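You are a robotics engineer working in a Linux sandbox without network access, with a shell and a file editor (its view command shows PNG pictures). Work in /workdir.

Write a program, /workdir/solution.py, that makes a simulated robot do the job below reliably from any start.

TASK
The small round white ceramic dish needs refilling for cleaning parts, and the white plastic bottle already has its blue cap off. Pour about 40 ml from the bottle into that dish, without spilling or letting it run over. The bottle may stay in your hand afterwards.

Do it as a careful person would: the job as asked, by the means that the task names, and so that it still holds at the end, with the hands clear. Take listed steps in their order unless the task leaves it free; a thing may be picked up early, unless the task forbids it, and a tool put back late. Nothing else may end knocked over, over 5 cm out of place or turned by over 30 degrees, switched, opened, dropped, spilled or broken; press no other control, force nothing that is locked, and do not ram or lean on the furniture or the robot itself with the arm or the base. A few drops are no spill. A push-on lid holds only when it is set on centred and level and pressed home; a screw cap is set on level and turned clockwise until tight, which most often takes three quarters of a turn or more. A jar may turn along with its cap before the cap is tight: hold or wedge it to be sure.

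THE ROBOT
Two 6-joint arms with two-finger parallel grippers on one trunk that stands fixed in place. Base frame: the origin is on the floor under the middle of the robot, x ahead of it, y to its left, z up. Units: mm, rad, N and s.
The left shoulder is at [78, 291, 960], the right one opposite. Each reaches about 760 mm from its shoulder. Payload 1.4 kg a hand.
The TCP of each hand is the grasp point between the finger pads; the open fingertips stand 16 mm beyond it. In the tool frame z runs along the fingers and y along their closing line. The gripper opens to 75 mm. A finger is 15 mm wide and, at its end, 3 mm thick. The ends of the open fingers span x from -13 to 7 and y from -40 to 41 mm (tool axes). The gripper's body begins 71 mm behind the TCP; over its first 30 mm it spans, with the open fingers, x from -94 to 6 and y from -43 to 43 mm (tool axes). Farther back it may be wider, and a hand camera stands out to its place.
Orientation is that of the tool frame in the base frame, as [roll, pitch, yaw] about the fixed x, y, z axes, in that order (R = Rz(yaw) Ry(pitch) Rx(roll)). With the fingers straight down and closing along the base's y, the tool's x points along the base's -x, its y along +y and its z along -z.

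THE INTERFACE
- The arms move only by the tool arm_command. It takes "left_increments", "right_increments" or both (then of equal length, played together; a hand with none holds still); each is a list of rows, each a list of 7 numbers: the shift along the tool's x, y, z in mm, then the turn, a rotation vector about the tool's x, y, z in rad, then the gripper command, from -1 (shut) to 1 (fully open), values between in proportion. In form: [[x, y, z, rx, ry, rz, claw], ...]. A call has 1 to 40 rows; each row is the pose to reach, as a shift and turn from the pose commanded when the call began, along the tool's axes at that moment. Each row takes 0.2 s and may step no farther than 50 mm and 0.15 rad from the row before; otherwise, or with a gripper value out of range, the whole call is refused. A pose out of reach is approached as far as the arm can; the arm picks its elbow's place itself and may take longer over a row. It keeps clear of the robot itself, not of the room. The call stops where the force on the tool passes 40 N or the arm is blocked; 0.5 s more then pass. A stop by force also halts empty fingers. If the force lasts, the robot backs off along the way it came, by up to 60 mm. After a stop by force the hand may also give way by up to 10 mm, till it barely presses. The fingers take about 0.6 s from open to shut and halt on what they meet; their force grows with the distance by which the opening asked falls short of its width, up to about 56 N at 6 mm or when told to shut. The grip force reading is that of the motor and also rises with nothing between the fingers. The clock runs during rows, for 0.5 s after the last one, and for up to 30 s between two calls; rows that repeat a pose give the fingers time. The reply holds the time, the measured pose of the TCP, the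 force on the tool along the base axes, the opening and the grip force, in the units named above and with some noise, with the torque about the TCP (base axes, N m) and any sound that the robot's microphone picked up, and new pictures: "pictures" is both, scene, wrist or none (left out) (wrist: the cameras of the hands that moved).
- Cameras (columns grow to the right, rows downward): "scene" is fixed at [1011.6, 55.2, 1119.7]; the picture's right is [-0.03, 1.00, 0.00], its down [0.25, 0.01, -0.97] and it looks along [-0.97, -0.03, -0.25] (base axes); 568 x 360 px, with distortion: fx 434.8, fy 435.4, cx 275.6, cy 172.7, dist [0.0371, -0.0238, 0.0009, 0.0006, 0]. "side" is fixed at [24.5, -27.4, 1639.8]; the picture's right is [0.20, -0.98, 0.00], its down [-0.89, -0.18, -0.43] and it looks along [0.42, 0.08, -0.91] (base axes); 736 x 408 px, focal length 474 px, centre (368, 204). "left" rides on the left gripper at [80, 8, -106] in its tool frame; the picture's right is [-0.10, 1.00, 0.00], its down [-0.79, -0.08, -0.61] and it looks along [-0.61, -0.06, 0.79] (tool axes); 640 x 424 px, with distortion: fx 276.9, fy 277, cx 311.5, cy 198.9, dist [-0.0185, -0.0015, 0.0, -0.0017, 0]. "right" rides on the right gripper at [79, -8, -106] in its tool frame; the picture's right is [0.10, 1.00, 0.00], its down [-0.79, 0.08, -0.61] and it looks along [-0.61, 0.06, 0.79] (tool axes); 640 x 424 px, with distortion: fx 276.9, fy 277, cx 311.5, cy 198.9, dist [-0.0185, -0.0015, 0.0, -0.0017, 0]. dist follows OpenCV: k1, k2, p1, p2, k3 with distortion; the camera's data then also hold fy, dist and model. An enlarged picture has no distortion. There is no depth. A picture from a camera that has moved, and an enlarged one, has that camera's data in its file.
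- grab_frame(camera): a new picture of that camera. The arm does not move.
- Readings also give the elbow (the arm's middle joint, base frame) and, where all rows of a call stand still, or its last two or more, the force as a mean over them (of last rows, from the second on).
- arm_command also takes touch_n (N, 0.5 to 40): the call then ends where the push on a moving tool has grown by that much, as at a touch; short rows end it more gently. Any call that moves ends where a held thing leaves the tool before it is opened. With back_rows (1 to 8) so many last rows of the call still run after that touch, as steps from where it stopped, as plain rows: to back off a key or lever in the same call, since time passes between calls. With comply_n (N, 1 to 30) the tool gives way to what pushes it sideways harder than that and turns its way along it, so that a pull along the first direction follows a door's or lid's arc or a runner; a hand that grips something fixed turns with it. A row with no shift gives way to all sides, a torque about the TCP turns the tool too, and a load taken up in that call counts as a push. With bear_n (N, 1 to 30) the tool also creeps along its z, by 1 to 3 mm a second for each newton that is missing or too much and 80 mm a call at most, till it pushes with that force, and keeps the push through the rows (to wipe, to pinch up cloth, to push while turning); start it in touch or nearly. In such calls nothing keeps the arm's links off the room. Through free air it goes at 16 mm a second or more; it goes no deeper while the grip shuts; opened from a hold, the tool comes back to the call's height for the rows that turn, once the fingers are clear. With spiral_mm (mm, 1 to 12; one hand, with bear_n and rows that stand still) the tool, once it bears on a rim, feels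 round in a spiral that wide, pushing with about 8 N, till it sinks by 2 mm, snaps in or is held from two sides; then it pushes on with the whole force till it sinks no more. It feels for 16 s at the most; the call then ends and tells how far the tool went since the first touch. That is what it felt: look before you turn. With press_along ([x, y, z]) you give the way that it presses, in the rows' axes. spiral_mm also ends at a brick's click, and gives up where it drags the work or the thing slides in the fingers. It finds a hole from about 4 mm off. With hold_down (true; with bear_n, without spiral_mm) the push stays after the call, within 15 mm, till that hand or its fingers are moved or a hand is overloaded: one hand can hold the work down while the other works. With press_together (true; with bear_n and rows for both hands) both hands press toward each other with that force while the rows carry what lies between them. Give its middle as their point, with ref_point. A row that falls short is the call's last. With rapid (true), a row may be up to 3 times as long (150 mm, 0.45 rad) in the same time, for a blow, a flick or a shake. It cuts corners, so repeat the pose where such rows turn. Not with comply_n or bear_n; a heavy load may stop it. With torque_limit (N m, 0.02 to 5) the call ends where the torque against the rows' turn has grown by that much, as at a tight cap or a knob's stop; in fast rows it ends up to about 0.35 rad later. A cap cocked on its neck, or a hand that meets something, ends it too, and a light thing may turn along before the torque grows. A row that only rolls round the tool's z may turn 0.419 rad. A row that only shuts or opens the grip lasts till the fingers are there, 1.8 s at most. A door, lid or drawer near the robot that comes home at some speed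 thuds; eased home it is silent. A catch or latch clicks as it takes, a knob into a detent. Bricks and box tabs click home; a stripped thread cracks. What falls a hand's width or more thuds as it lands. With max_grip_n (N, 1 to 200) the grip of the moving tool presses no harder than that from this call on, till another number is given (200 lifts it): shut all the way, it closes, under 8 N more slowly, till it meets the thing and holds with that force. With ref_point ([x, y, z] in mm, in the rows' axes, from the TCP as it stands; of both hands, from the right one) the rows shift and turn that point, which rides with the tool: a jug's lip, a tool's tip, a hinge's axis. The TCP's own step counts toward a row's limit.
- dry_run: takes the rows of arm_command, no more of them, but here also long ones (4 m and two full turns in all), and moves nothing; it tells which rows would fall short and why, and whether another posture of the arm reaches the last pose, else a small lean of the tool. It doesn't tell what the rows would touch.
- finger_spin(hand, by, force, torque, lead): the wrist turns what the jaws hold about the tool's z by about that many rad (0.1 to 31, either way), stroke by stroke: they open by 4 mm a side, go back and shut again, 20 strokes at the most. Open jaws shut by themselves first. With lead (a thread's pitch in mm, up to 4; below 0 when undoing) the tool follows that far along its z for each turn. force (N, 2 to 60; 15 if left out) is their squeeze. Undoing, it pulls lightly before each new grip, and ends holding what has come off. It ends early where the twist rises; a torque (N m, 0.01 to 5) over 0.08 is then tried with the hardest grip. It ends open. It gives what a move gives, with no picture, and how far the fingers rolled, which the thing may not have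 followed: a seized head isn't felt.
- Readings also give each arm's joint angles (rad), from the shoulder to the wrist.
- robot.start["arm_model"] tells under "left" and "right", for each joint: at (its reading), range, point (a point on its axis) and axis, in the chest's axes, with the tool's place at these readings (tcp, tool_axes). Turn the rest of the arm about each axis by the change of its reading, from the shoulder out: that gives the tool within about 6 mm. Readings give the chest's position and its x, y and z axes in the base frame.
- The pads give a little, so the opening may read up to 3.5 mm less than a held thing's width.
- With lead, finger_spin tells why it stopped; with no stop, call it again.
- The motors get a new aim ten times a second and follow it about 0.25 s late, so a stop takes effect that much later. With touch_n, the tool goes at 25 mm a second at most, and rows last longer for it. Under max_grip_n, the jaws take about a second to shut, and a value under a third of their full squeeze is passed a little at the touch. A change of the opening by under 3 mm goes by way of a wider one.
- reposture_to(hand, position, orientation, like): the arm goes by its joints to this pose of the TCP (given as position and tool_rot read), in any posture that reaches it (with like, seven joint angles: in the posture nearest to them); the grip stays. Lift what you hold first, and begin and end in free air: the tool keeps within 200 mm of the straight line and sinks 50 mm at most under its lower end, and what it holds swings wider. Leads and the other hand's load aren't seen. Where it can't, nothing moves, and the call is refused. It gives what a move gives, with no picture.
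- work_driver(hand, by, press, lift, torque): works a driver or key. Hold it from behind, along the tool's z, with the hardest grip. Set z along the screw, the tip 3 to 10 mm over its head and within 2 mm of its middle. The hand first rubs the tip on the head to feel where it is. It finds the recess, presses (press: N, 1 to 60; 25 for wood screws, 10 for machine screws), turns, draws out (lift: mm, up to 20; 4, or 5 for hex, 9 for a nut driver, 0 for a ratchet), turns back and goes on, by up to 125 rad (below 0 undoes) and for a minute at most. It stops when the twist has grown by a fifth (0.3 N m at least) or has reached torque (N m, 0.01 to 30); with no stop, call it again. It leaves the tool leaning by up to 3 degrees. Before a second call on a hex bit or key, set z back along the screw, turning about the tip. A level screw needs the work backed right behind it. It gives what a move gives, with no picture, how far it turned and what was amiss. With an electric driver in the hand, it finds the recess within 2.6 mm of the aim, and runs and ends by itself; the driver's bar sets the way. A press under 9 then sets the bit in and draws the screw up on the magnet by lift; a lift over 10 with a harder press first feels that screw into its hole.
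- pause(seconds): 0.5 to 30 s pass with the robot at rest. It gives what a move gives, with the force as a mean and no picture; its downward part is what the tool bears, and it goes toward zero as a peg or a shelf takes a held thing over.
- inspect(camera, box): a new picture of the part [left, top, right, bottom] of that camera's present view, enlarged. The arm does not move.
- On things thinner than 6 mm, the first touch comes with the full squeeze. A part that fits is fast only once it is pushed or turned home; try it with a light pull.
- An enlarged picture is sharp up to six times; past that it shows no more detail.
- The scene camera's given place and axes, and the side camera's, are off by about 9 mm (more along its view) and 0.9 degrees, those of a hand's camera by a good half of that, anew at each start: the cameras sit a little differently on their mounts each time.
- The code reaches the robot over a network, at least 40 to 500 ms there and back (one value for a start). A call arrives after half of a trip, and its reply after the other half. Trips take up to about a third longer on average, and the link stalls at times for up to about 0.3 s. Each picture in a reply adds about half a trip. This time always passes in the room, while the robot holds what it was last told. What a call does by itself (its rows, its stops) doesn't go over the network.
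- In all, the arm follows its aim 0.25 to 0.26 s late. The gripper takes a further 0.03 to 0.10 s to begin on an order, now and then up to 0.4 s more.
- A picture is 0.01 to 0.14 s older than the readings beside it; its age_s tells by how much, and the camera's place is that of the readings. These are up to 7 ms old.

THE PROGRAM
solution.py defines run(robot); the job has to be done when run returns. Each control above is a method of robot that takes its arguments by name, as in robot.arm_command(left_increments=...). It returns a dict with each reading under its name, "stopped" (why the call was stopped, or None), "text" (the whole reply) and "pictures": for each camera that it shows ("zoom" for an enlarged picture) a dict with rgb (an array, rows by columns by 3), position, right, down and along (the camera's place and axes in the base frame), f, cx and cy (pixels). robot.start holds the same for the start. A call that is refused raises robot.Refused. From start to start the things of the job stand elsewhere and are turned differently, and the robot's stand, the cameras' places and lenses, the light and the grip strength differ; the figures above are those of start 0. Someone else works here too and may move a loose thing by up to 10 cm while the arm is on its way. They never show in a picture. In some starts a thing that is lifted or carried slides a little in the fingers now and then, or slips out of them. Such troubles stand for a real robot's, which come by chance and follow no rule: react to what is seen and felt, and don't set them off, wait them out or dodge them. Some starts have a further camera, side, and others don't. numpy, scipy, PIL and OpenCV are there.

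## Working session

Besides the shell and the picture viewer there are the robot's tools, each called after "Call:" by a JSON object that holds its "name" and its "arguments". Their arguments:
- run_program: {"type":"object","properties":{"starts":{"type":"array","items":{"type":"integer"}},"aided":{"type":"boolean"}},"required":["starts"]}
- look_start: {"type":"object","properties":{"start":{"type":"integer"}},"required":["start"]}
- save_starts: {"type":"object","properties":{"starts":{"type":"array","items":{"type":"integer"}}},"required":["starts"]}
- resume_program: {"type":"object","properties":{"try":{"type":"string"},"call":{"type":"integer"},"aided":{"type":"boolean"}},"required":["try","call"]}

Start 0 reads:
time: 0.0
left_position: [301.5, 146.9, 1021.4]
left_tool_rot: [-3.123, 0.021, 3.14]
left_contact_force: [0.1, -0.1, 0.2]
left_moment: [-0.01, 0.0, 0.01]
left_opening: 74.7
left_gripper_force: 0.0
left_joint angles: [0.489, 0.185, 0.0, 1.456, 1.473, 1.564, 0.489]
left_elbow: [118.8, 266.6, 1219.1]
right_position: [251.6, -108.2, 1018.4]
right_tool_rot: [-3.142, 0.005, -3.136]
right_contact_force: [0.8, -0.4, -0.2]
right_moment: [0.0, 0.0, -0.01]
right_opening: 74.8
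right_gripper_force: 0.0
right_joint angles: [0.686, 0.127, 0.0, 1.536, 1.475, 1.574, 0.682]
right_elbow: [104.2, -265.2, 1220.2]
chest position: [0.2, -0.0, 960.0]
chest axes: [[1.0, 0.0004, 0.0], [-0.0004, 1.0, 0.0], [0.0, 0.0, 1.0]]
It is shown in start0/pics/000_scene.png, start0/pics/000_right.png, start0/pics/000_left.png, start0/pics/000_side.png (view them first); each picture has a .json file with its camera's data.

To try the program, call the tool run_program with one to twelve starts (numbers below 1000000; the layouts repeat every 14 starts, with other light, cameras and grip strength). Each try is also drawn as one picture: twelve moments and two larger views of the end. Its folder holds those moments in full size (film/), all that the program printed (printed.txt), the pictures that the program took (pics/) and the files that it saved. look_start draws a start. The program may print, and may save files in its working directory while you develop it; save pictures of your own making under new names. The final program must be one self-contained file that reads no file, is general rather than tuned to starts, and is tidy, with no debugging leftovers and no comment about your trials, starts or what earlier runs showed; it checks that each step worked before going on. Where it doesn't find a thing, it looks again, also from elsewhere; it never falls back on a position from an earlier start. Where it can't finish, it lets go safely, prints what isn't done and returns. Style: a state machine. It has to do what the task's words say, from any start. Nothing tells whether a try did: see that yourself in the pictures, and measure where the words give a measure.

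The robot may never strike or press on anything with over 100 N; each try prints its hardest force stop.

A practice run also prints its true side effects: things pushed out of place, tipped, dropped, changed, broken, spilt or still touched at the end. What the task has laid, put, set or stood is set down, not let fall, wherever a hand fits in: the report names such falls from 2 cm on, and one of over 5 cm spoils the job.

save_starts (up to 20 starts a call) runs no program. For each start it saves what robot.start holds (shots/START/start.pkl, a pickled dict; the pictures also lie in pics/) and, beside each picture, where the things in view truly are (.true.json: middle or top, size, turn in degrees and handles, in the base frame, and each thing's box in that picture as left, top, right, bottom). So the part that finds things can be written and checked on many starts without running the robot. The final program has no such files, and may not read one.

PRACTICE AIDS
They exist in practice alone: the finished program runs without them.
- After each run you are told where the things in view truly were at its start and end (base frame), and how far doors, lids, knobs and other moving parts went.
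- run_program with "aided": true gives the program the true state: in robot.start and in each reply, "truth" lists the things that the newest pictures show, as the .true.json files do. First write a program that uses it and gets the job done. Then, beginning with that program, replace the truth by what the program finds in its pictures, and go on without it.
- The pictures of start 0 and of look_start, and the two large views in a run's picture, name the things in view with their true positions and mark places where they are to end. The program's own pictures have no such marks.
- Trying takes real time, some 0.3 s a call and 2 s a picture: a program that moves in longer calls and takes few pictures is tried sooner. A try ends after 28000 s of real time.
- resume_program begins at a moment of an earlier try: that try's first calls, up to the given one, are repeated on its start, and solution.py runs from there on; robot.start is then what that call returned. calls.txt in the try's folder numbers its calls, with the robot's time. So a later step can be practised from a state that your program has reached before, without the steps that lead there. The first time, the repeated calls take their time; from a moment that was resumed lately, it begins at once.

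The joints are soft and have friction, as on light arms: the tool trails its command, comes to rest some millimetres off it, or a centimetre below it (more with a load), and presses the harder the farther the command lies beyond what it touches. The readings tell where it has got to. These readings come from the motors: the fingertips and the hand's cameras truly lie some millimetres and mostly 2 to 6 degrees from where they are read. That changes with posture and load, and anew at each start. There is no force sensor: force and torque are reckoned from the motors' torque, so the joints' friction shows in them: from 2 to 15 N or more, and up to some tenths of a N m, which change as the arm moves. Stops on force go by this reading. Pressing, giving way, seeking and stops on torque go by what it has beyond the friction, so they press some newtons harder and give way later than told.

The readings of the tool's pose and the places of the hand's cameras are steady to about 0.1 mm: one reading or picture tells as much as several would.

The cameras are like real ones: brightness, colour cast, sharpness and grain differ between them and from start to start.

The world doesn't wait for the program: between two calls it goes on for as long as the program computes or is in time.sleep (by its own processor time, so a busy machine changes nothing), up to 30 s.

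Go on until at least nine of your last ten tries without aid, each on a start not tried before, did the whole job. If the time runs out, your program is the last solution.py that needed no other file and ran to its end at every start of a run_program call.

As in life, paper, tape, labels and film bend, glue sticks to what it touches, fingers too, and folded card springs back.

```bash
cd /workdir; ls -laR . | head -50; cat start0/pics/*.json; nproc; free -g; python3 -c "import cv2, scipy, numpy; print(cv2.__version__, scipy.__version__, numpy.__version__)"
```

```text
.:
total 16
drwxr-xr-x  4 agent agent 4096 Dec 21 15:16 .
drwxr-xr-x 22 root  root  4096 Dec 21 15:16 ..
drwxr-xr-x  2 agent agent 4096 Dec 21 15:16 pics
drwxr-xr-x  3 agent agent 4096 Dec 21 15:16 start0

./pics:
total 8
drwxr-xr-x 2 agent agent 4096 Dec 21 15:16 .
drwxr-xr-x 4 agent agent 4096 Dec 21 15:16 ..

./start0:
total 12
drwxr-xr-x 3 agent agent 4096 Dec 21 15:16 .
drwxr-xr-x 4 agent agent 4096 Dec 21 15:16 ..
drwxr-xr-x 2 agent agent 4096 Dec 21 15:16 pics

./start0/pics:
total 1408
drwxr-xr-x 2 agent agent   4096 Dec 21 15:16 .
drwxr-xr-x 3 agent agent   4096 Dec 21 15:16 ..
-rw-r--r-- 1 agent agent    273 Jan  1  1970 000_left.json
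-rw-r--r-- 1 agent agent 356884 Jan  1  1970 000_left.png
-rw-r--r-- 1 agent agent    274 Jan  1  1970 000_right.json
-rw-r--r-- 1 agent agent 354432 Jan  1  1970 000_right.png
-rw-r--r-- 1 agent agent    274 Jan  1  1970 000_scene.json
-rw-r--r-- 1 agent agent 248533 Jan  1  1970 000_scene.png
-rw-r--r-- 1 agent agent    192 Jan  1  1970 000_side.json
-rw-r--r-- 1 agent agent 446544 Jan  1  1970 000_side.png
{"position": [219.6, 156.8, 1126.2], "right": [0.0983, 0.9949, -0.0188], "down": [0.7735, -0.0645, 0.6305], "along": [0.6261, -0.0765, -0.776], "f": 276.9, "cx": 311.5, "cy": 198.9, "fy": 277.0, "dist": [-0.0185, -0.0015, 0.0, -0.0017, 0], "model": "radial", "age_s": 0.12}{"position": [171.4, -116.4, 1124.4], "right": [-0.1028, 0.9947, -0.0024], "down": [0.7837, 0.0825, 0.6156], "along": [0.6126, 0.0613, -0.788], "f": 276.9, "cx": 311.5, "cy": 198.9, "fy": 277.0, "dist": [-0.0185, -0.0015, 0.0, -0.0017, 0], "model": "radial", "age_s": 0.136}{"position": [1011.6, 55.2, 1119.7], "right": [-0.0312, 0.9995, 0.0], "down": [0.2477, 0.0077, -0.9688], "along": [-0.9683, -0.0302, -0.2478], "f": 434.8, "cx": 275.6, "cy": 172.7, "fy": 435.4, "dist": [0.0371, -0.0238, 0.0009, 0.0006, 0], "model": "radial", "age_s": 0.121}{"position": [24.5, -27.4, 1639.8], "right": [0.1975, -0.9803, 0.0], "down": [-0.8872, -0.1788, -0.4254], "along": [0.417, 0.084, -0.905], "f": 474.2, "cx": 368.0, "cy": 204.0, "age_s": 0.135}2
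               total        used        free      shared  buff/cache   available
Mem:               3           0           3           0           0           3
Swap:              0           0           0
4.12.0 1.16.1 2.3.5
```

View /workdir/start0/pics/000_scene.png

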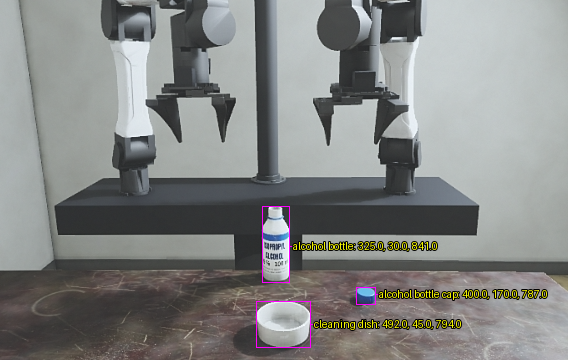

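View /workdir/start0/pics/000_right.png

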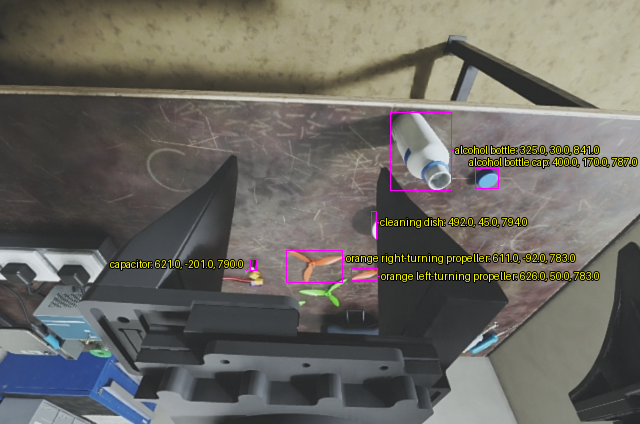

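View /workdir/start0/pics/000_left.png

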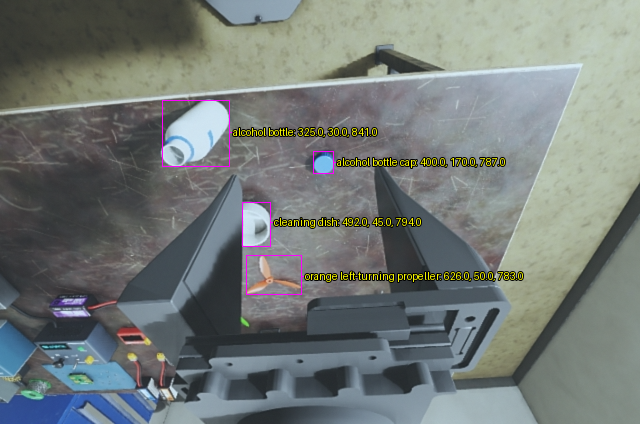

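View /workdir/start0/pics/000_side.png

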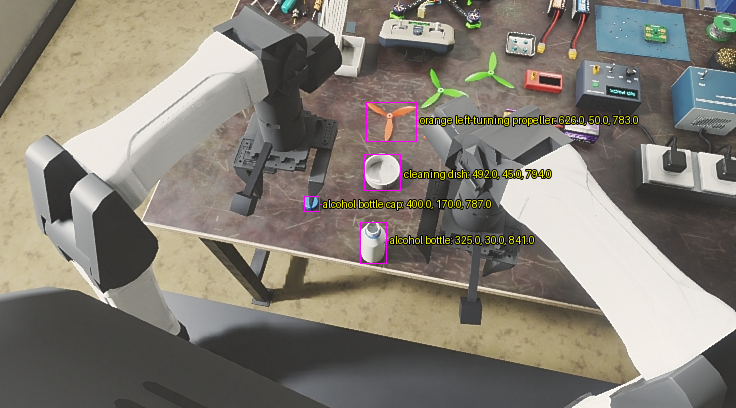

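Call:
{"name": "save_starts", "arguments": {"starts": [0,1,2,3,4,5,6,7,8,9,10,11,12,13,14,15,16,17,18,19]}}

```text
shots/0: start.pkl, pics/000_scene.true.json, pics/000_right.true.json, pics/000_left.true.json, pics/000_side.true.json
shots/1: start.pkl, pics/000_scene.true.json, pics/000_right.true.json, pics/000_left.true.json, pics/000_side.true.json
shots/2: start.pkl, pics/000_scene.true.json, pics/000_right.true.json, pics/000_left.true.json, pics/000_side.true.json
shots/3: start.pkl, pics/000_scene.true.json, pics/000_right.true.json, pics/000_left.true.json, pics/000_side.true.json
shots/4: start.pkl, pics/000_scene.true.json, pics/000_right.true.json, pics/000_left.true.json, pics/000_side.true.json
shots/5: start.pkl, pics/000_scene.true.json, pics/000_right.true.json, pics/000_left.true.json, pics/000_side.true.json
shots/6: start.pkl, pics/000_scene.true.json, pics/000_right.true.json, pics/000_left.true.json, pics/000_side.true.json
shots/7: start.pkl, pics/000_scene.true.json, pics/000_right.true.json, pics/000_left.true.json, pics/000_side.true.json
shots/8: start.pkl, pics/000_scene.true.json, pics/000_right.true.json, pics/000_left.true.json, pics/000_side.true.json
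shots/9: start.pkl, pics/000_scene.true.json, pics/000_right.true.json, pics/000_left.true.json, pics/000_side.true.json
shots/10: start.pkl, pics/000_scene.true.json, pics/000_right.true.json, pics/000_left.true.json, pics/000_side.true.json
shots/11: start.pkl, pics/000_scene.true.json, pics/000_right.true.json, pics/000_left.true.json, pics/000_side.true.json
shots/12: start.pkl, pics/000_scene.true.json, pics/000_right.true.json, pics/000_left.true.json, pics/000_side.true.json
shots/13: start.pkl, pics/000_scene.true.json, pics/000_right.true.json, pics/000_left.true.json, pics/000_side.true.json
shots/14: start.pkl, pics/000_scene.true.json, pics/000_right.true.json, pics/000_left.true.json, pics/000_side.true.json
shots/15: start.pkl, pics/000_scene.true.json, pics/000_right.true.json, pics/000_left.true.json, pics/000_side.true.json
shots/16: start.pkl, pics/000_scene.true.json, pics/000_right.true.json, pics/000_left.true.json, pics/000_side.true.json
shots/17: start.pkl, pics/000_scene.true.json, pics/000_right.true.json, pics/000_left.true.json, pics/000_side.true.json
shots/18: start.pkl, pics/000_scene.true.json, pics/000_right.true.json, pics/000_left.true.json, pics/000_side.true.json
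shots/19: start.pkl, pics/000_scene.true.json, pics/000_right.true.json, pics/000_left.true.json, pics/000_side.true.json
```

```bash
cd /workdir; ls -R shots/0 shots/1; cat shots/0/pics/000_scene.true.json; echo; cat shots/0/pics/000_side.true.json; echo; python3 -c "
import pickle
s=pickle.load(open('shots/0/start.pkl','rb'))
for k,v in s.items():
    if k=='pictures':
        for c,p in v.items(): print(c,{a:(b if a!='rgb' else b.shape) for a,b in p.items()})
    else: print(k,repr(v))
"
```

```text
shots/0:
pics
start.pkl

shots/0/pics:
000_left.json
000_left.png
000_left.true.json
000_right.json
000_right.png
000_right.true.json
000_scene.json
000_scene.png
000_scene.true.json
000_side.json
000_side.png
000_side.true.json

shots/1:
pics
start.pkl

shots/1/pics:
000_left.json
000_left.png
000_left.true.json
000_right.json
000_right.png
000_right.true.json
000_scene.json
000_scene.png
000_scene.true.json
000_side.json
000_side.png
000_side.true.json
{"time_s": 0.0, "things": [{"name": "alcohol bottle", "centre": [325.0, 30.0, 841.0], "size": [44.0, 44.0, 123.0], "yaw": 87.0, "tilt": 0, "foot_top_z": [780.0, 903.0], "box": [262, 206, 289, 282]}, {"name": "cleaning dish", "centre": [492.0, 45.0, 794.0], "size": [72.0, 70.0, 28.0], "yaw": -80.0, "tilt": 0, "foot_top_z": [780.0, 808.0], "box": [256, 301, 310, 347]}, {"name": "alcohol bottle cap", "centre": [400.0, 170.0, 787.0], "size": [28.0, 28.0, 14.0], "yaw": 90.0, "tilt": 0, "foot_top_z": [780.0, 794.0], "box": [356, 287, 375, 304]}, {"name": "orange left-turning propeller", "centre": [626.0, 50.0, 783.0], "size": [101.0, 111.0, 7.0], "yaw": -171.0, "tilt": 0, "foot_top_z": [780.0, 787.0]}, {"name": "orange right-turning propeller", "centre": [611.0, -92.0, 783.0], "size": [101.0, 111.0, 7.0], "yaw": -134.0, "tilt":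 0, "foot_top_z": [780.0, 787.0]}, {"name": "capacitor", "centre": [621.0, -201.0, 790.0], "size": [10.0, 10.0, 20.0], "yaw": -170.0, "tilt": 0, "foot_top_z": [780.0, 800.0]}]}
{"time_s": 0.0, "things": [{"name": "alcohol bottle", "centre": [325.0, 30.0, 841.0], "size": [44.0, 44.0, 123.0], "yaw": 87.0, "tilt": 0, "foot_top_z": [780.0, 903.0], "box": [360, 222, 386, 263]}, {"name": "cleaning dish", "centre": [492.0, 45.0, 794.0], "size": [72.0, 70.0, 28.0], "yaw": -80.0, "tilt": 0, "foot_top_z": [780.0, 808.0], "box": [364, 154, 400, 190]}, {"name": "alcohol bottle cap", "centre": [400.0, 170.0, 787.0], "size": [28.0, 28.0, 14.0], "yaw": 90.0, "tilt": 0, "foot_top_z": [780.0, 794.0], "box": [304, 196, 319, 211]}, {"name": "orange left-turning propeller", "centre": [626.0, 50.0, 783.0], "size": [101.0, 111.0, 7.0], "yaw": -171.0, "tilt": 0, "foot_top_z": [780.0, 787.0], "box": [366, 102, 416, 141]}, {"name": "orange right-turning propeller", "centre": [611.0, -92.0, 783.0], "size": [101.0, 111.0, 7.0], "yaw": -134.0, "tilt": 0, "foot_top_z": [780.0, 787.0]}, {"name": "capacitor", "centre": [621.0, -201.0, 790.0], "size": [10.0, 10.0, 20.0], "yaw": -170.0, "tilt": 0, "foot_top_z": [780.0, 800.0]}]}
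stopped None
text 'time: 0.0\nleft_position: [301.5, 146.9, 1021.4]\nleft_tool_rot: [-3.123, 0.021, 3.14]\nleft_contact_force: [0.1, -0.1, 0.2]\nleft_moment: [-0.01, 0.0, 0.01]\nleft_opening: 74.7\nleft_gripper_force: 0.0\nleft_joint angles: [0.489, 0.185, 0.0, 1.456, 1.473, 1.564, 0.489]\nleft_elbow: [118.8, 266.6, 1219.1]\nright_position: [251.6, -108.2, 1018.4]\nright_tool_rot: [-3.142, 0.005, -3.136]\nright_contact_force: [0.8, -0.4, -0.2]\nright_moment: [0.0, 0.0, -0.01]\nright_opening: 74.8\nright_gripper_force: 0.0\nright_joint angles: [0.686, 0.127, 0.0, 1.536, 1.475, 1.574, 0.682]\nright_elbow: [104.2, -265.2, 1220.2]\nchest position: [0.2, -0.0, 960.0]\nchest axes: [[1.0, 0.0004, 0.0], [-0.0004, 1.0, 0.0], [0.0, 0.0, 1.0]]'
time 0.0
left_position [301.5, 146.9, 1021.4]
left_tool_rot [-3.123, 0.021, 3.14]
left_contact_force [0.1, -0.1, 0.2]
left_moment [-0.01, 0.0, 0.01]
left_opening 74.7
left_gripper_force 0.0
left_joint angles [0.489, 0.185, 0.0, 1.456, 1.473, 1.564, 0.489]
left_elbow [118.8, 266.6, 1219.1]
right_position [251.6, -108.2, 1018.4]
right_tool_rot [-3.142, 0.005, -3.136]
right_contact_force [0.8, -0.4, -0.2]
right_moment [0.0, 0.0, -0.01]
right_opening 74.8
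right_gripper_force 0.0
right_joint angles [0.686, 0.127, 0.0, 1.536, 1.475, 1.574, 0.682]
right_elbow [104.2, -265.2, 1220.2]
chest position [0.2, -0.0, 960.0]
chest axes [[1.0, 0.0004, 0.0], [-0.0004, 1.0, 0.0], [0.0, 0.0, 1.0]]
scene {'position': array([1011.6,   55.2, 1119.7]), 'right': array([-0.0312,  0.9995,  0.    ]), 'down': array([ 0.2477,  0.0077, -0.9688]), 'along': array([-0.9683, -0.0302, -0.2478]), 'f': 434.8, 'cx': 275.6, 'cy': 172.7, 'fy': 435.4, 'dist': array([ 0.0371, -0.0238,  0.0009,  0.0006,  0.    ]), 'model': 'radial', 'age_s': 0.121, 'rgb': (360, 568, 3)}
right {'position': array([ 171.4, -116.4, 1124.4]), 'right': array([-0.1028,  0.9947, -0.0024]), 'down': array([0.7837, 0.0825, 0.6156]), 'along': array([ 0.6126,  0.0613, -0.788 ]), 'f': 276.9, 'cx': 311.5, 'cy': 198.9, 'fy': 277.0, 'dist': array([-0.0185, -0.0015,  0.    , -0.0017,  0.    ]), 'model': 'radial', 'age_s': 0.136, 'rgb': (424, 640, 3)}
left {'position': array([ 219.6,  156.8, 1126.2]), 'right': array([ 0.0983,  0.9949, -0.0188]), 'down': array([ 0.7735, -0.0645,  0.6305]), 'along': array([ 0.6261, -0.0765, -0.776 ]), 'f': 276.9, 'cx': 311.5, 'cy': 198.9, 'fy': 277.0, 'dist': array([-0.0185, -0.0015,  0.    , -0.0017,  0.    ]), 'model': 'radial', 'age_s': 0.12, 'rgb': (424, 640, 3)}
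side {'position': array([  24.5,  -27.4, 1639.8]), 'right': array([ 0.1975, -0.9803,  0.    ]), 'down': array([-0.8872, -0.1788, -0.4254]), 'along': array([ 0.417,  0.084, -0.905]), 'f': 474.2, 'cx': 368.0, 'cy': 204.0, 'age_s': 0.135, 'rgb': (408, 736, 3)}
arm_model {'left': {'at': [0.48956, 0.18431, 0.0, 1.45578, 1.47341, 1.56382, 0.48782], 'range': [[-2.58309, 3.01942], [-1.53589, 2.05949], [0.0, 0.0], [0.03491, 3.05433], [-1.53589, 1.53589], [0.03491, 3.10669], [-2.05949, 2.05949]], 'point': [[60.0, 300.0, -40.9], [77.6, 290.6, 0.0], [77.6, 290.6, 0.0], [120.4, 267.8, 259.5], [339.7, 150.9, 302.4], [376.4, 131.4, 229.5], [342.3, 149.3, 193.1]], 'axis': [[0.0, 0.0, -1.0], [0.4702, 0.8825, 0.0], [0.0, 0.0, 0.0], [0.4702, 0.8825, 0.0], [0.4702, 0.8825, 0.0], [0.8822, -0.4701, 0.028], [-0.0214, 0.0194, 0.9996]], 'slides': [False, False, False, False, False, False, False], 'tcp': [301.1, 146.8, 61.3], 'tool_axes': [[-0.9998, 0.0016, -0.0214], [0.002, 0.9998, -0.0194], [0.0214, -0.0194, -0.9996]]}, 'right': {'at': [0.68574, 0.12741, 0.0, 1.53606, 1.4748, 1.57411, 0.68173], 'range': [[-2.58309, 3.01942], [-1.53589, 2.05949], [0.0, 0.0], [0.03491, 3.05433], [-1.53589, 1.53589], [0.03491, 3.10669], [-2.05949, 2.05949]], 'point': [[60.0, -300.0, -40.9], [75.5, -287.3, 0.0], [75.5, -287.3, 0.0], [101.4, -266.1, 261.9], [294.5, -108.1, 298.9], [325.3, -82.9, 225.1], [294.9, -108.0, 189.6]], 'axis': [[0.0, 0.0, 1.0], [-0.6333, 0.7739, 0.0], [0.0, 0.0, 0.0], [-0.6333, 0.7739, 0.0], [-0.6333, 0.7739, 0.0], [-0.7739, -0.6333, -0.0032], [0.0047, -0.0006, -1.0]], 'slides': [False, False, False, False, False, False, False], 'tcp': [251.5, -108.2, 58.4], 'tool_axes': [[-1.0, -0.0041, -0.0047], [-0.0041, 1.0, -0.0006], [0.0047, -0.0006, -1.0]]}}
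```

```bash
cd /workdir; python3 -c "
import pickle,json,numpy as np
np.set_printoptions(suppress=True,precision=2)
for i in range(20):
    s=pickle.load(open(f'shots/{i}/start.pkl','rb'))
    t=json.load(open(f'shots/{i}/pics/000_scene.true.json'))
    print(i,list(s['pictures']),s['left_position'],s['right_position'],s['chest position'],s['chest axes'][0])
    for th in t['things'][:3]: print('    ',th['name'],th['centre'],th['size'],th['yaw'],th['foot_top_z'],th.get('box'))
    print('    ',[ (th['name'][:10],th['centre'][:2]) for th in t['things'][3:]])
    for c in ['scene','side']:
        if c in s['pictures']:
            p=s['pictures'][c]; print('    ',c,p['position'],p['along'],p['f'],p['rgb'].shape)
    p=s['pictures']['left']; print('    ',p['f'],p['rgb'].shape)
"
python3 -c "
from PIL import Image
for cam in ['scene','side','left','right']:
    ims=[Image.open(f'/workdir/shots/{i}/pics/000_{cam}.png') for i in range(20)]
    W,H=480,310
    M=Image.new('RGB',(W*4,H*5))
    for i,im in enumerate(ims): M.paste(im.resize((W,H)),((i%4)*W,(i//4)*H))
    M.save(f'/tmp/m_{cam}.png')
"
```

```text
0 ['scene', 'right', 'left', 'side'] [301.5, 146.9, 1021.4] [251.6, -108.2, 1018.4] [0.2, -0.0, 960.0] [1.0, 0.0004, 0.0]
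     alcohol bottle [325.0, 30.0, 841.0] [44.0, 44.0, 123.0] 87.0 [780.0, 903.0] [262, 206, 289, 282]
     cleaning dish [492.0, 45.0, 794.0] [72.0, 70.0, 28.0] -80.0 [780.0, 808.0] [256, 301, 310, 347]
     alcohol bottle cap [400.0, 170.0, 787.0] [28.0, 28.0, 14.0] 90.0 [780.0, 794.0] [356, 287, 375, 304]
     [('orange lef', [626.0, 50.0]), ('orange rig', [611.0, -92.0]), ('capacitor', [621.0, -201.0])]
     scene [1011.6   55.2 1119.7] [-0.97 -0.03 -0.25] 434.8 (360, 568, 3)
     side [  24.5  -27.4 1639.8] [ 0.42  0.08 -0.91] 474.2 (408, 736, 3)
     276.9 (424, 640, 3)
1 ['scene', 'right', 'left', 'side'] [251.4, 103.9, 1019.7] [254.1, -101.8, 1018.7] [-0.1, -0.1, 960.1] [1.0, 0.0004, 0.0]
     alcohol bottle [500.0, 27.0, 841.0] [44.0, 44.0, 123.0] 103.0 [780.0, 903.0] [346, 233, 384, 335]
     cleaning dish [408.0, -65.0, 794.0] [72.0, 70.0, 28.0] 172.0 [780.0, 808.0] [236, 289, 291, 333]
     alcohol bottle cap [400.0, 170.0, 787.0] [28.0, 28.0, 14.0] 90.0 [780.0, 794.0] None
     [('orange rig', [611.0, -92.0]), ('capacitor', [621.0, -201.0])]
     scene [ 849.4 -414.4 1112.6] [-0.75  0.62 -0.23] 455.0 (360, 568, 3)
     side [ 420.3  -81.6 1637.9] [-0.13  0.11 -0.99] 560.5 (408, 736, 3)
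     276.9 (424, 640, 3)
2 ['scene', 'right', 'left', 'side'] [259.8, 463.3, 1016.3] [260.8, -84.0, 1019.7] [0.2, -0.1, 960.1] [1.0, 0.0004, 0.0]
     alcohol bottle [477.0, 68.0, 841.0] [44.0, 44.0, 123.0] 69.0 [780.0, 903.0] [305, 195, 337, 275]
     cleaning dish [504.0, -58.0, 794.0] [72.0, 70.0, 28.0] 105.0 [780.0, 808.0] [236, 277, 289, 326]
     alcohol bottle cap [450.0, 170.0, 787.0] [28.0, 28.0, 14.0] 90.0 [780.0, 794.0] [346, 225, 363, 241]
     []
     scene [ 926.8 -343.3 1257.3] [-0.72  0.52 -0.47] 482.8 (360, 568, 3)
     side [ 642.4  177.8 1738. ] [-0.34 -0.24 -0.91] 560.5 (408, 736, 3)
     276.9 (424, 640, 3)
3 ['scene', 'right', 'left', 'side'] [291.8, 265.3, 1018.9] [397.0, -300.1, 884.5] [-0.2, 0.2, 959.9] [1.0, 0.0, 0.0]
     alcohol bottle [473.0, 233.0, 841.0] [44.0, 44.0, 123.0] 178.0 [780.0, 903.0] [430, 213, 463, 293]
     cleaning dish [431.0, 92.0, 794.0] [72.0, 70.0, 28.0] 77.0 [780.0, 808.0] [335, 271, 383, 305]
     alcohol bottle cap [400.0, 220.0, 787.0] [28.0, 28.0, 14.0] 90.0 [780.0, 794.0] [399, 263, 416, 277]
     [('battery ch', [602.0, -460.0]), ('purple fli', [670.0, -295.0]), ('battery le', [676.0, -211.0]), ('battery le', [683.0, -211.0]), ('battery ch', [685.0, -438.0]), ('soldering ', [602.0, -560.0]), ('orange rig', [611.0, -42.0]), ('soldering ', [675.0, -559.0]), ('battery ch', [790.0, -350.0]), ('solder fum', [602.0, -660.0]), ('charge cur', [812.0, -384.0]), ('orange lef', [626.0, 100.0])]
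     scene [ 998.3 -359.9 1125.4] [-0.87  0.46 -0.2 ] 497.0 (360, 568, 3)
     side [ 424.9 -182.1 1706.3] [-0.12  0.38 -0.92] 560.5 (408, 736, 3)
     276.9 (424, 640, 3)
4 ['scene', 'right', 'left', 'side'] [253.3, 97.8, 1019.6] [250.9, -105.6, 1019.5] [0.0, -0.0, 960.0] [1.0, 0.0, 0.0]
     alcohol bottle [475.0, 56.0, 841.0] [44.0, 44.0, 123.0] 21.0 [780.0, 903.0] [265, 259, 302, 357]
     cleaning dish [461.0, -67.0, 794.0] [72.0, 70.0, 28.0] 8.0 [780.0, 808.0] [195, 271, 246, 316]
     alcohol bottle cap [400.0, 120.0, 787.0] [28.0, 28.0, 14.0] 90.0 [780.0, 794.0] [347, 318, 369, 341]
     [('orange rig', [611.0, -142.0])]
     scene [ 860.8  369.2 1247.3] [-0.73 -0.56 -0.39] 497.0 (360, 568, 3)
     side [ 533.  -129.7 1623.2] [-0.2   0.23 -0.95] 560.5 (408, 736, 3)
     276.9 (424, 640, 3)
5 ['scene', 'right', 'left', 'side'] [258.6, 85.0, 1019.6] [250.5, -106.9, 1019.6] [-0.1, 0.0, 959.8] [1.0, 0.0, 0.0]
     alcohol bottle [318.0, 108.0, 841.0] [44.0, 44.0, 123.0] -60.0 [780.0, 903.0] [336, 161, 362, 228]
     cleaning dish [429.0, -127.0, 794.0] [72.0, 70.0, 28.0] -127.0 [780.0, 808.0] [255, 268, 305, 312]
     alcohol bottle cap [400.0, 220.0, 787.0] [28.0, 28.0, 14.0] 90.0 [780.0, 794.0] [413, 215, 429, 229]
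     [('capacitor', [621.0, -151.0]), ('orange lef', [626.0, 100.0]), ('orange rig', [611.0, -42.0])]
     scene [ 862.7 -419.8 1197.6] [-0.77  0.51 -0.38] 446.3 (360, 568, 3)
     side [ 811.8  100.7 1478.7] [-0.69 -0.18 -0.7 ] 560.5 (408, 736, 3)
     276.9 (424, 640, 3)
6 ['scene', 'right', 'left', 'side'] [294.8, 153.9, 1020.5] [256.2, -94.6, 1018.9] [0.1, 0.2, 959.8] [1.0, 0.0, 0.0]
     alcohol bottle [692.0, -28.0, 841.0] [44.0, 44.0, 123.0] -62.0 [780.0, 903.0] [107, 249, 149, 344]
     cleaning dish [605.0, 30.0, 794.0] [72.0, 70.0, 28.0] 166.0 [780.0, 808.0] [183, 293, 237, 341]
     alcohol bottle cap [650.0, 220.0, 787.0] [28.0, 28.0, 14.0] 90.0 [780.0, 794.0] None
     []
     scene [ 932.2  524.2 1224.4] [-0.61 -0.71 -0.36] 497.0 (360, 568, 3)
     side [ 580.2 -162.7 1646.6] [-0.09  0.3  -0.95] 560.5 (408, 736, 3)
     276.9 (424, 640, 3)
7 ['scene', 'right', 'left', 'side'] [300.3, 143.6, 1019.3] [254.2, -102.0, 1018.9] [-0.0, 0.1, 960.0] [1.0, 0.0004, 0.0]
     alcohol bottle [395.0, 59.0, 841.0] [44.0, 44.0, 123.0] 139.0 [780.0, 903.0] [306, 227, 340, 315]
     cleaning dish [460.0, -60.0, 794.0] [72.0, 70.0, 28.0] 13.0 [780.0, 808.0] [205, 296, 259, 342]
     alcohol bottle cap [450.0, 170.0, 787.0] [28.0, 28.0, 14.0] 90.0 [780.0, 794.0] [395, 322, 417, 344]
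     []
     scene [1012.8   56.4 1148.2] [-0.96 -0.08 -0.28] 480.2 (360, 568, 3)
     side [ 114.2  103.5 1650.4] [ 0.32 -0.16 -0.93] 559.6 (408, 736, 3)
     276.9 (424, 640, 3)
8 ['scene', 'right', 'left', 'side'] [305.8, 300.2, 1018.9] [323.2, -305.4, 1019.4] [-0.0, 0.1, 960.0] [1.0, 0.0, 0.0]
     alcohol bottle [363.0, -67.0, 841.0] [44.0, 44.0, 123.0] -128.0 [780.0, 903.0] [176, 228, 207, 315]
     cleaning dish [372.0, -213.0, 794.0] [72.0, 70.0, 28.0] -55.0 [780.0, 808.0] [88, 272, 135, 304]
     alcohol bottle cap [400.0, 120.0, 787.0] [28.0, 28.0, 14.0] 90.0 [780.0, 794.0] [287, 330, 309, 350]
     [('capacitor', [621.0, -251.0]), ('orange rig', [611.0, -142.0]), ('spare batt', [663.0, -253.0]), ('battery ch', [602.0, -560.0]), ('battery le', [676.0, -311.0]), ('purple fli', [670.0, -395.0]), ('battery le', [683.0, -311.0]), ('purple bat', [689.0, -251.0])]
     scene [ 973.4  328.2 1087.1] [-0.9  -0.41 -0.13] 497.0 (360, 568, 3)
     side [ 254.5  -75.2 1752.9] [ 0.08  0.07 -0.99] 555.7 (408, 736, 3)
     276.9 (424, 640, 3)
9 ['scene', 'right', 'left', 'side'] [305.5, 298.4, 1019.3] [307.5, -247.1, 1019.4] [0.0, 0.1, 960.1] [1.0, 0.0004, 0.0]
     alcohol bottle [437.0, -72.0, 841.0] [44.0, 44.0, 123.0] 93.0 [780.0, 903.0] [179, 234, 212, 321]
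     cleaning dish [420.0, -224.0, 794.0] [72.0, 70.0, 28.0] 159.0 [780.0, 808.0] [96, 273, 143, 305]
     alcohol bottle cap [400.0, 120.0, 787.0] [28.0, 28.0, 14.0] 90.0 [780.0, 794.0] [317, 315, 336, 332]
     [('capacitor', [621.0, -251.0]), ('orange rig', [611.0, -142.0]), ('spare batt', [663.0, -253.0]), ('battery le', [676.0, -311.0]), ('battery le', [684.0, -311.0]), ('purple bat', [689.0, -251.0])]
     scene [1055.8  303.7 1101.6] [-0.92 -0.37 -0.15] 497.0 (360, 568, 3)
     side [ 271.4  268.3 1729.3] [ 0.06 -0.51 -0.86] 560.5 (408, 736, 3)
     276.9 (424, 640, 3)
10 ['scene', 'right', 'left', 'side'] [250.5, 106.6, 1019.8] [288.1, -166.4, 1019.5] [-0.0, -0.0, 960.1] [1.0, 0.0, 0.0]
     alcohol bottle [512.0, 82.0, 841.0] [44.0, 44.0, 123.0] 130.0 [780.0, 903.0] [371, 208, 404, 292]
     cleaning dish [483.0, -110.0, 794.0] [72.0, 70.0, 28.0] 115.0 [780.0, 808.0] [241, 280, 293, 324]
     alcohol bottle cap [450.0, 170.0, 787.0] [28.0, 28.0, 14.0] 90.0 [780.0, 794.0] [403, 246, 407, 259]
     [('capacitor', [671.0, -201.0])]
     scene [ 965.  -370.  1149.2] [-0.82  0.49 -0.29] 447.6 (360, 568, 3)
     side [ 201.   -74.5 1642.1] [ 0.29  0.11 -0.95] 560.5 (408, 736, 3)
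     276.9 (424, 640, 3)
11 ['scene', 'right', 'left', 'side'] [262.6, 77.1, 1019.5] [319.9, -230.4, 1019.7] [0.2, -0.0, 960.2] [1.0, 0.0, 0.0]
     alcohol bottle [474.0, 8.0, 841.0] [44.0, 44.0, 123.0] 50.0 [780.0, 903.0] [348, 190, 378, 266]
     cleaning dish [477.0, -130.0, 794.0] [72.0, 70.0, 28.0] -47.0 [780.0, 808.0] [293, 274, 344, 321]
     alcohol bottle cap [450.0, 120.0, 787.0] [28.0, 28.0, 14.0] 90.0 [780.0, 794.0] [377, 214, 386, 228]
     [('capacitor', [671.0, -251.0]), ('orange rig', [661.0, -142.0])]
     scene [ 747.7 -587.1 1244.3] [-0.54  0.72 -0.45] 477.6 (360, 568, 3)
     side [ 295.6   -9.7 1654.5] [ 0.1  -0.09 -0.99] 560.5 (408, 736, 3)
     276.9 (424, 640, 3)
12 ['scene', 'right', 'left', 'side'] [262.0, 78.5, 1019.2] [320.0, -231.3, 1018.9] [-0.0, 0.0, 960.1] [1.0, 0.0, 0.0]
     alcohol bottle [444.0, -17.0, 841.0] [44.0, 44.0, 123.0] -86.0 [780.0, 903.0] [267, 215, 291, 283]
     cleaning dish [457.0, -147.0, 794.0] [72.0, 70.0, 28.0] -144.0 [780.0, 808.0] [204, 248, 240, 273]
     alcohol bottle cap [450.0, 170.0, 787.0] [28.0, 28.0, 14.0] 90.0 [780.0, 794.0] [362, 293, 379, 308]
     [('capacitor', [671.0, -201.0]), ('orange rig', [661.0, -92.0])]
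     scene [1209.5  500.1 1143.1] [-0.82 -0.56 -0.16] 497.0 (360, 568, 3)
     side [ 163.6  -29.3 1644.6] [ 0.28 -0.09 -0.95] 560.5 (408, 736, 3)
     276.9 (424, 640, 3)
13 ['scene', 'right', 'left', 'side'] [283.4, 433.2, 1016.0] [275.3, -190.7, 1019.7] [0.1, -0.1, 960.0] [1.0, 0.0, 0.0]
     alcohol bottle [429.0, 76.0, 841.0] [44.0, 44.0, 123.0] -42.0 [780.0, 903.0] [203, 241, 232, 321]
     cleaning dish [421.0, -194.0, 794.0] [72.0, 70.0, 28.0] -158.0 [780.0, 808.0] [96, 254, 135, 281]
     alcohol bottle cap [400.0, 170.0, 787.0] [28.0, 28.0, 14.0] 90.0 [780.0, 794.0] [267, 312, 285, 329]
     [('capacitor', [621.0, -201.0]), ('orange rig', [611.0, -92.0])]
     scene [ 983.8  577.7 1174.6] [-0.81 -0.55 -0.21] 497.0 (360, 568, 3)
     side [ 517.8  219.7 1786.6] [-0.25 -0.32 -0.92] 560.5 (408, 736, 3)
     276.9 (424, 640, 3)
14 ['scene', 'right', 'left', 'side'] [284.4, 177.5, 1018.0] [257.1, -93.2, 1018.9] [0.0, -0.0, 960.1] [1.0, 0.0004, 0.0]
     alcohol bottle [325.0, 30.0, 841.0] [44.0, 44.0, 123.0] 87.0 [780.0, 903.0] [242, 189, 269, 264]
     cleaning dish [492.0, 45.0, 794.0] [72.0, 70.0, 28.0] -80.0 [780.0, 808.0] [239, 285, 292, 331]
     alcohol bottle cap [400.0, 170.0, 787.0] [28.0, 28.0, 14.0] 90.0 [780.0, 794.0] [336, 269, 354, 286]
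     [('orange rig', [611.0, -92.0]), ('orange lef', [626.0, 50.0]), ('capacitor', [621.0, -201.0])]
     scene [1007.9   36.6 1150.3] [-0.95  0.02 -0.3 ] 441.5 (360, 568, 3)
     side [  33.2   20.5 1647.9] [ 0.4   0.04 -0.92] 469.6 (408, 736, 3)
     276.9 (424, 640, 3)
15 ['scene', 'right', 'left', 'side'] [248.7, 109.9, 1019.6] [297.8, -152.1, 1019.4] [0.2, 0.1, 960.2] [1.0, 0.0, 0.0]
     alcohol bottle [500.0, 27.0, 841.0] [44.0, 44.0, 123.0] 103.0 [780.0, 903.0] [274, 260, 316, 362]
     cleaning dish [408.0, -65.0, 794.0] [72.0, 70.0, 28.0] 172.0 [780.0, 808.0] [201, 287, 257, 331]
     alcohol bottle cap [400.0, 170.0, 787.0] [28.0, 28.0, 14.0] 90.0 [780.0, 794.0] [401, 313, 425, 335]
     [('capacitor', [621.0, -201.0]), ('orange rig', [611.0, -92.0]), ('spare batt', [663.0, -203.0])]
     scene [ 987.4   56.1 1129.9] [-0.97 -0.1  -0.24] 497.0 (360, 568, 3)
     side [ 102.5   50.6 1595.4] [ 0.39 -0.14 -0.91] 560.5 (408, 736, 3)
     276.9 (424, 640, 3)
16 ['scene', 'right', 'left', 'side'] [301.9, 139.9, 1019.7] [300.0, -148.5, 1019.8] [-0.1, 0.1, 960.1] [1.0, 0.0, 0.0]
     alcohol bottle [477.0, 68.0, 841.0] [44.0, 44.0, 123.0] 69.0 [780.0, 903.0] [346, 206, 379, 290]
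     cleaning dish [504.0, -58.0, 794.0] [72.0, 70.0, 28.0] 105.0 [780.0, 808.0] [267, 278, 319, 321]
     alcohol bottle cap [450.0, 170.0, 787.0] [28.0, 28.0, 14.0] 90.0 [780.0, 794.0] [397, 253, 414, 268]
     [('capacitor', [671.0, -201.0]), ('orange rig', [661.0, -92.0])]
     scene [1001.7 -269.5 1140.5] [-0.9   0.35 -0.28] 446.0 (360, 568, 3)
     side [ 447.2   -2.4 1661.4] [-0.12  0.01 -0.99] 560.5 (408, 736, 3)
     276.9 (424, 640, 3)
17 ['scene', 'right', 'left', 'side'] [307.3, 301.3, 1019.2] [397.3, -302.8, 884.4] [0.1, -0.1, 960.0] [1.0, 0.0, 0.0]
     alcohol bottle [473.0, 233.0, 841.0] [44.0, 44.0, 123.0] 178.0 [780.0, 903.0] [123, 250, 162, 348]
     cleaning dish [431.0, 92.0, 794.0] [72.0, 70.0, 28.0] 77.0 [780.0, 808.0] [203, 269, 251, 307]
     alcohol bottle cap [400.0, 220.0, 787.0] [28.0, 28.0, 14.0] 90.0 [780.0, 794.0] [185, 333, 207, 356]
     [('battery ch', [602.0, -460.0]), ('capacitor', [621.0, -151.0]), ('purple fli', [670.0, -295.0]), ('battery le', [676.0, -211.0]), ('battery le', [683.0, -211.0]), ('spare batt', [663.0, -153.0]), ('battery ch', [685.0, -438.0]), ('soldering ', [602.0, -560.0]), ('purple bat', [689.0, -151.0]), ('orange rig', [611.0, -42.0]), ('soldering ', [675.0, -559.0]), ('battery ch', [790.0, -350.0]), ('solder fum', [602.0, -660.0])]
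     scene [  70.5  678.3 1171.2] [ 0.43 -0.86 -0.27] 497.0 (360, 568, 3)
     side [ 288.6 -122.7 1722.1] [ 0.08  0.2  -0.98] 428.2 (408, 736, 3)
     276.9 (424, 640, 3)
18 ['scene', 'right', 'left', 'side'] [249.9, 108.7, 1019.4] [254.0, -101.3, 1018.8] [-0.0, -0.1, 959.9] [1.0, 0.0004, 0.0]
     alcohol bottle [475.0, 56.0, 841.0] [44.0, 44.0, 123.0] 21.0 [780.0, 903.0] [238, 254, 275, 356]
     cleaning dish [461.0, -67.0, 794.0] [72.0, 70.0, 28.0] 8.0 [780.0, 808.0] [170, 276, 222, 318]
     alcohol bottle cap [400.0, 120.0, 787.0] [28.0, 28.0, 14.0] 90.0 [780.0, 794.0] [321, 321, 343, 344]
     [('orange rig', [611.0, -142.0])]
     scene [ 875.5  399.3 1183.1] [-0.75 -0.59 -0.29] 497.0 (360, 568, 3)
     side [ 491.    15.4 1647.7] [-0.23 -0.05 -0.97] 560.5 (408, 736, 3)
     276.9 (424, 640, 3)
19 ['scene', 'right', 'left', 'side'] [250.6, 112.2, 1018.8] [304.0, -139.6, 1019.5] [0.0, -0.1, 959.8] [1.0, 0.0004, 0.0]
     alcohol bottle [318.0, 108.0, 841.0] [44.0, 44.0, 123.0] -60.0 [780.0, 903.0] [329, 173, 350, 227]
     cleaning dish [429.0, -127.0, 794.0] [72.0, 70.0, 28.0] -127.0 [780.0, 808.0] [244, 247, 281, 276]
     alcohol bottle cap [400.0, 220.0, 787.0] [28.0, 28.0, 14.0] 90.0 [780.0, 794.0] [394, 222, 408, 233]
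     [('capacitor', [621.0, -151.0]), ('orange rig', [611.0, -42.0]), ('spare batt', [663.0, -153.0]), ('battery le', [676.0, -211.0]), ('battery le', [684.0, -211.0]), ('orange lef', [626.0, 100.0])]
     scene [1241.2 -425.7 1291.8] [-0.86  0.37 -0.34] 497.0 (360, 568, 3)
     side [ 547.1   53.3 2035.3] [-0.26 -0.07 -0.96] 560.5 (408, 736, 3)
     276.9 (424, 640, 3)
```

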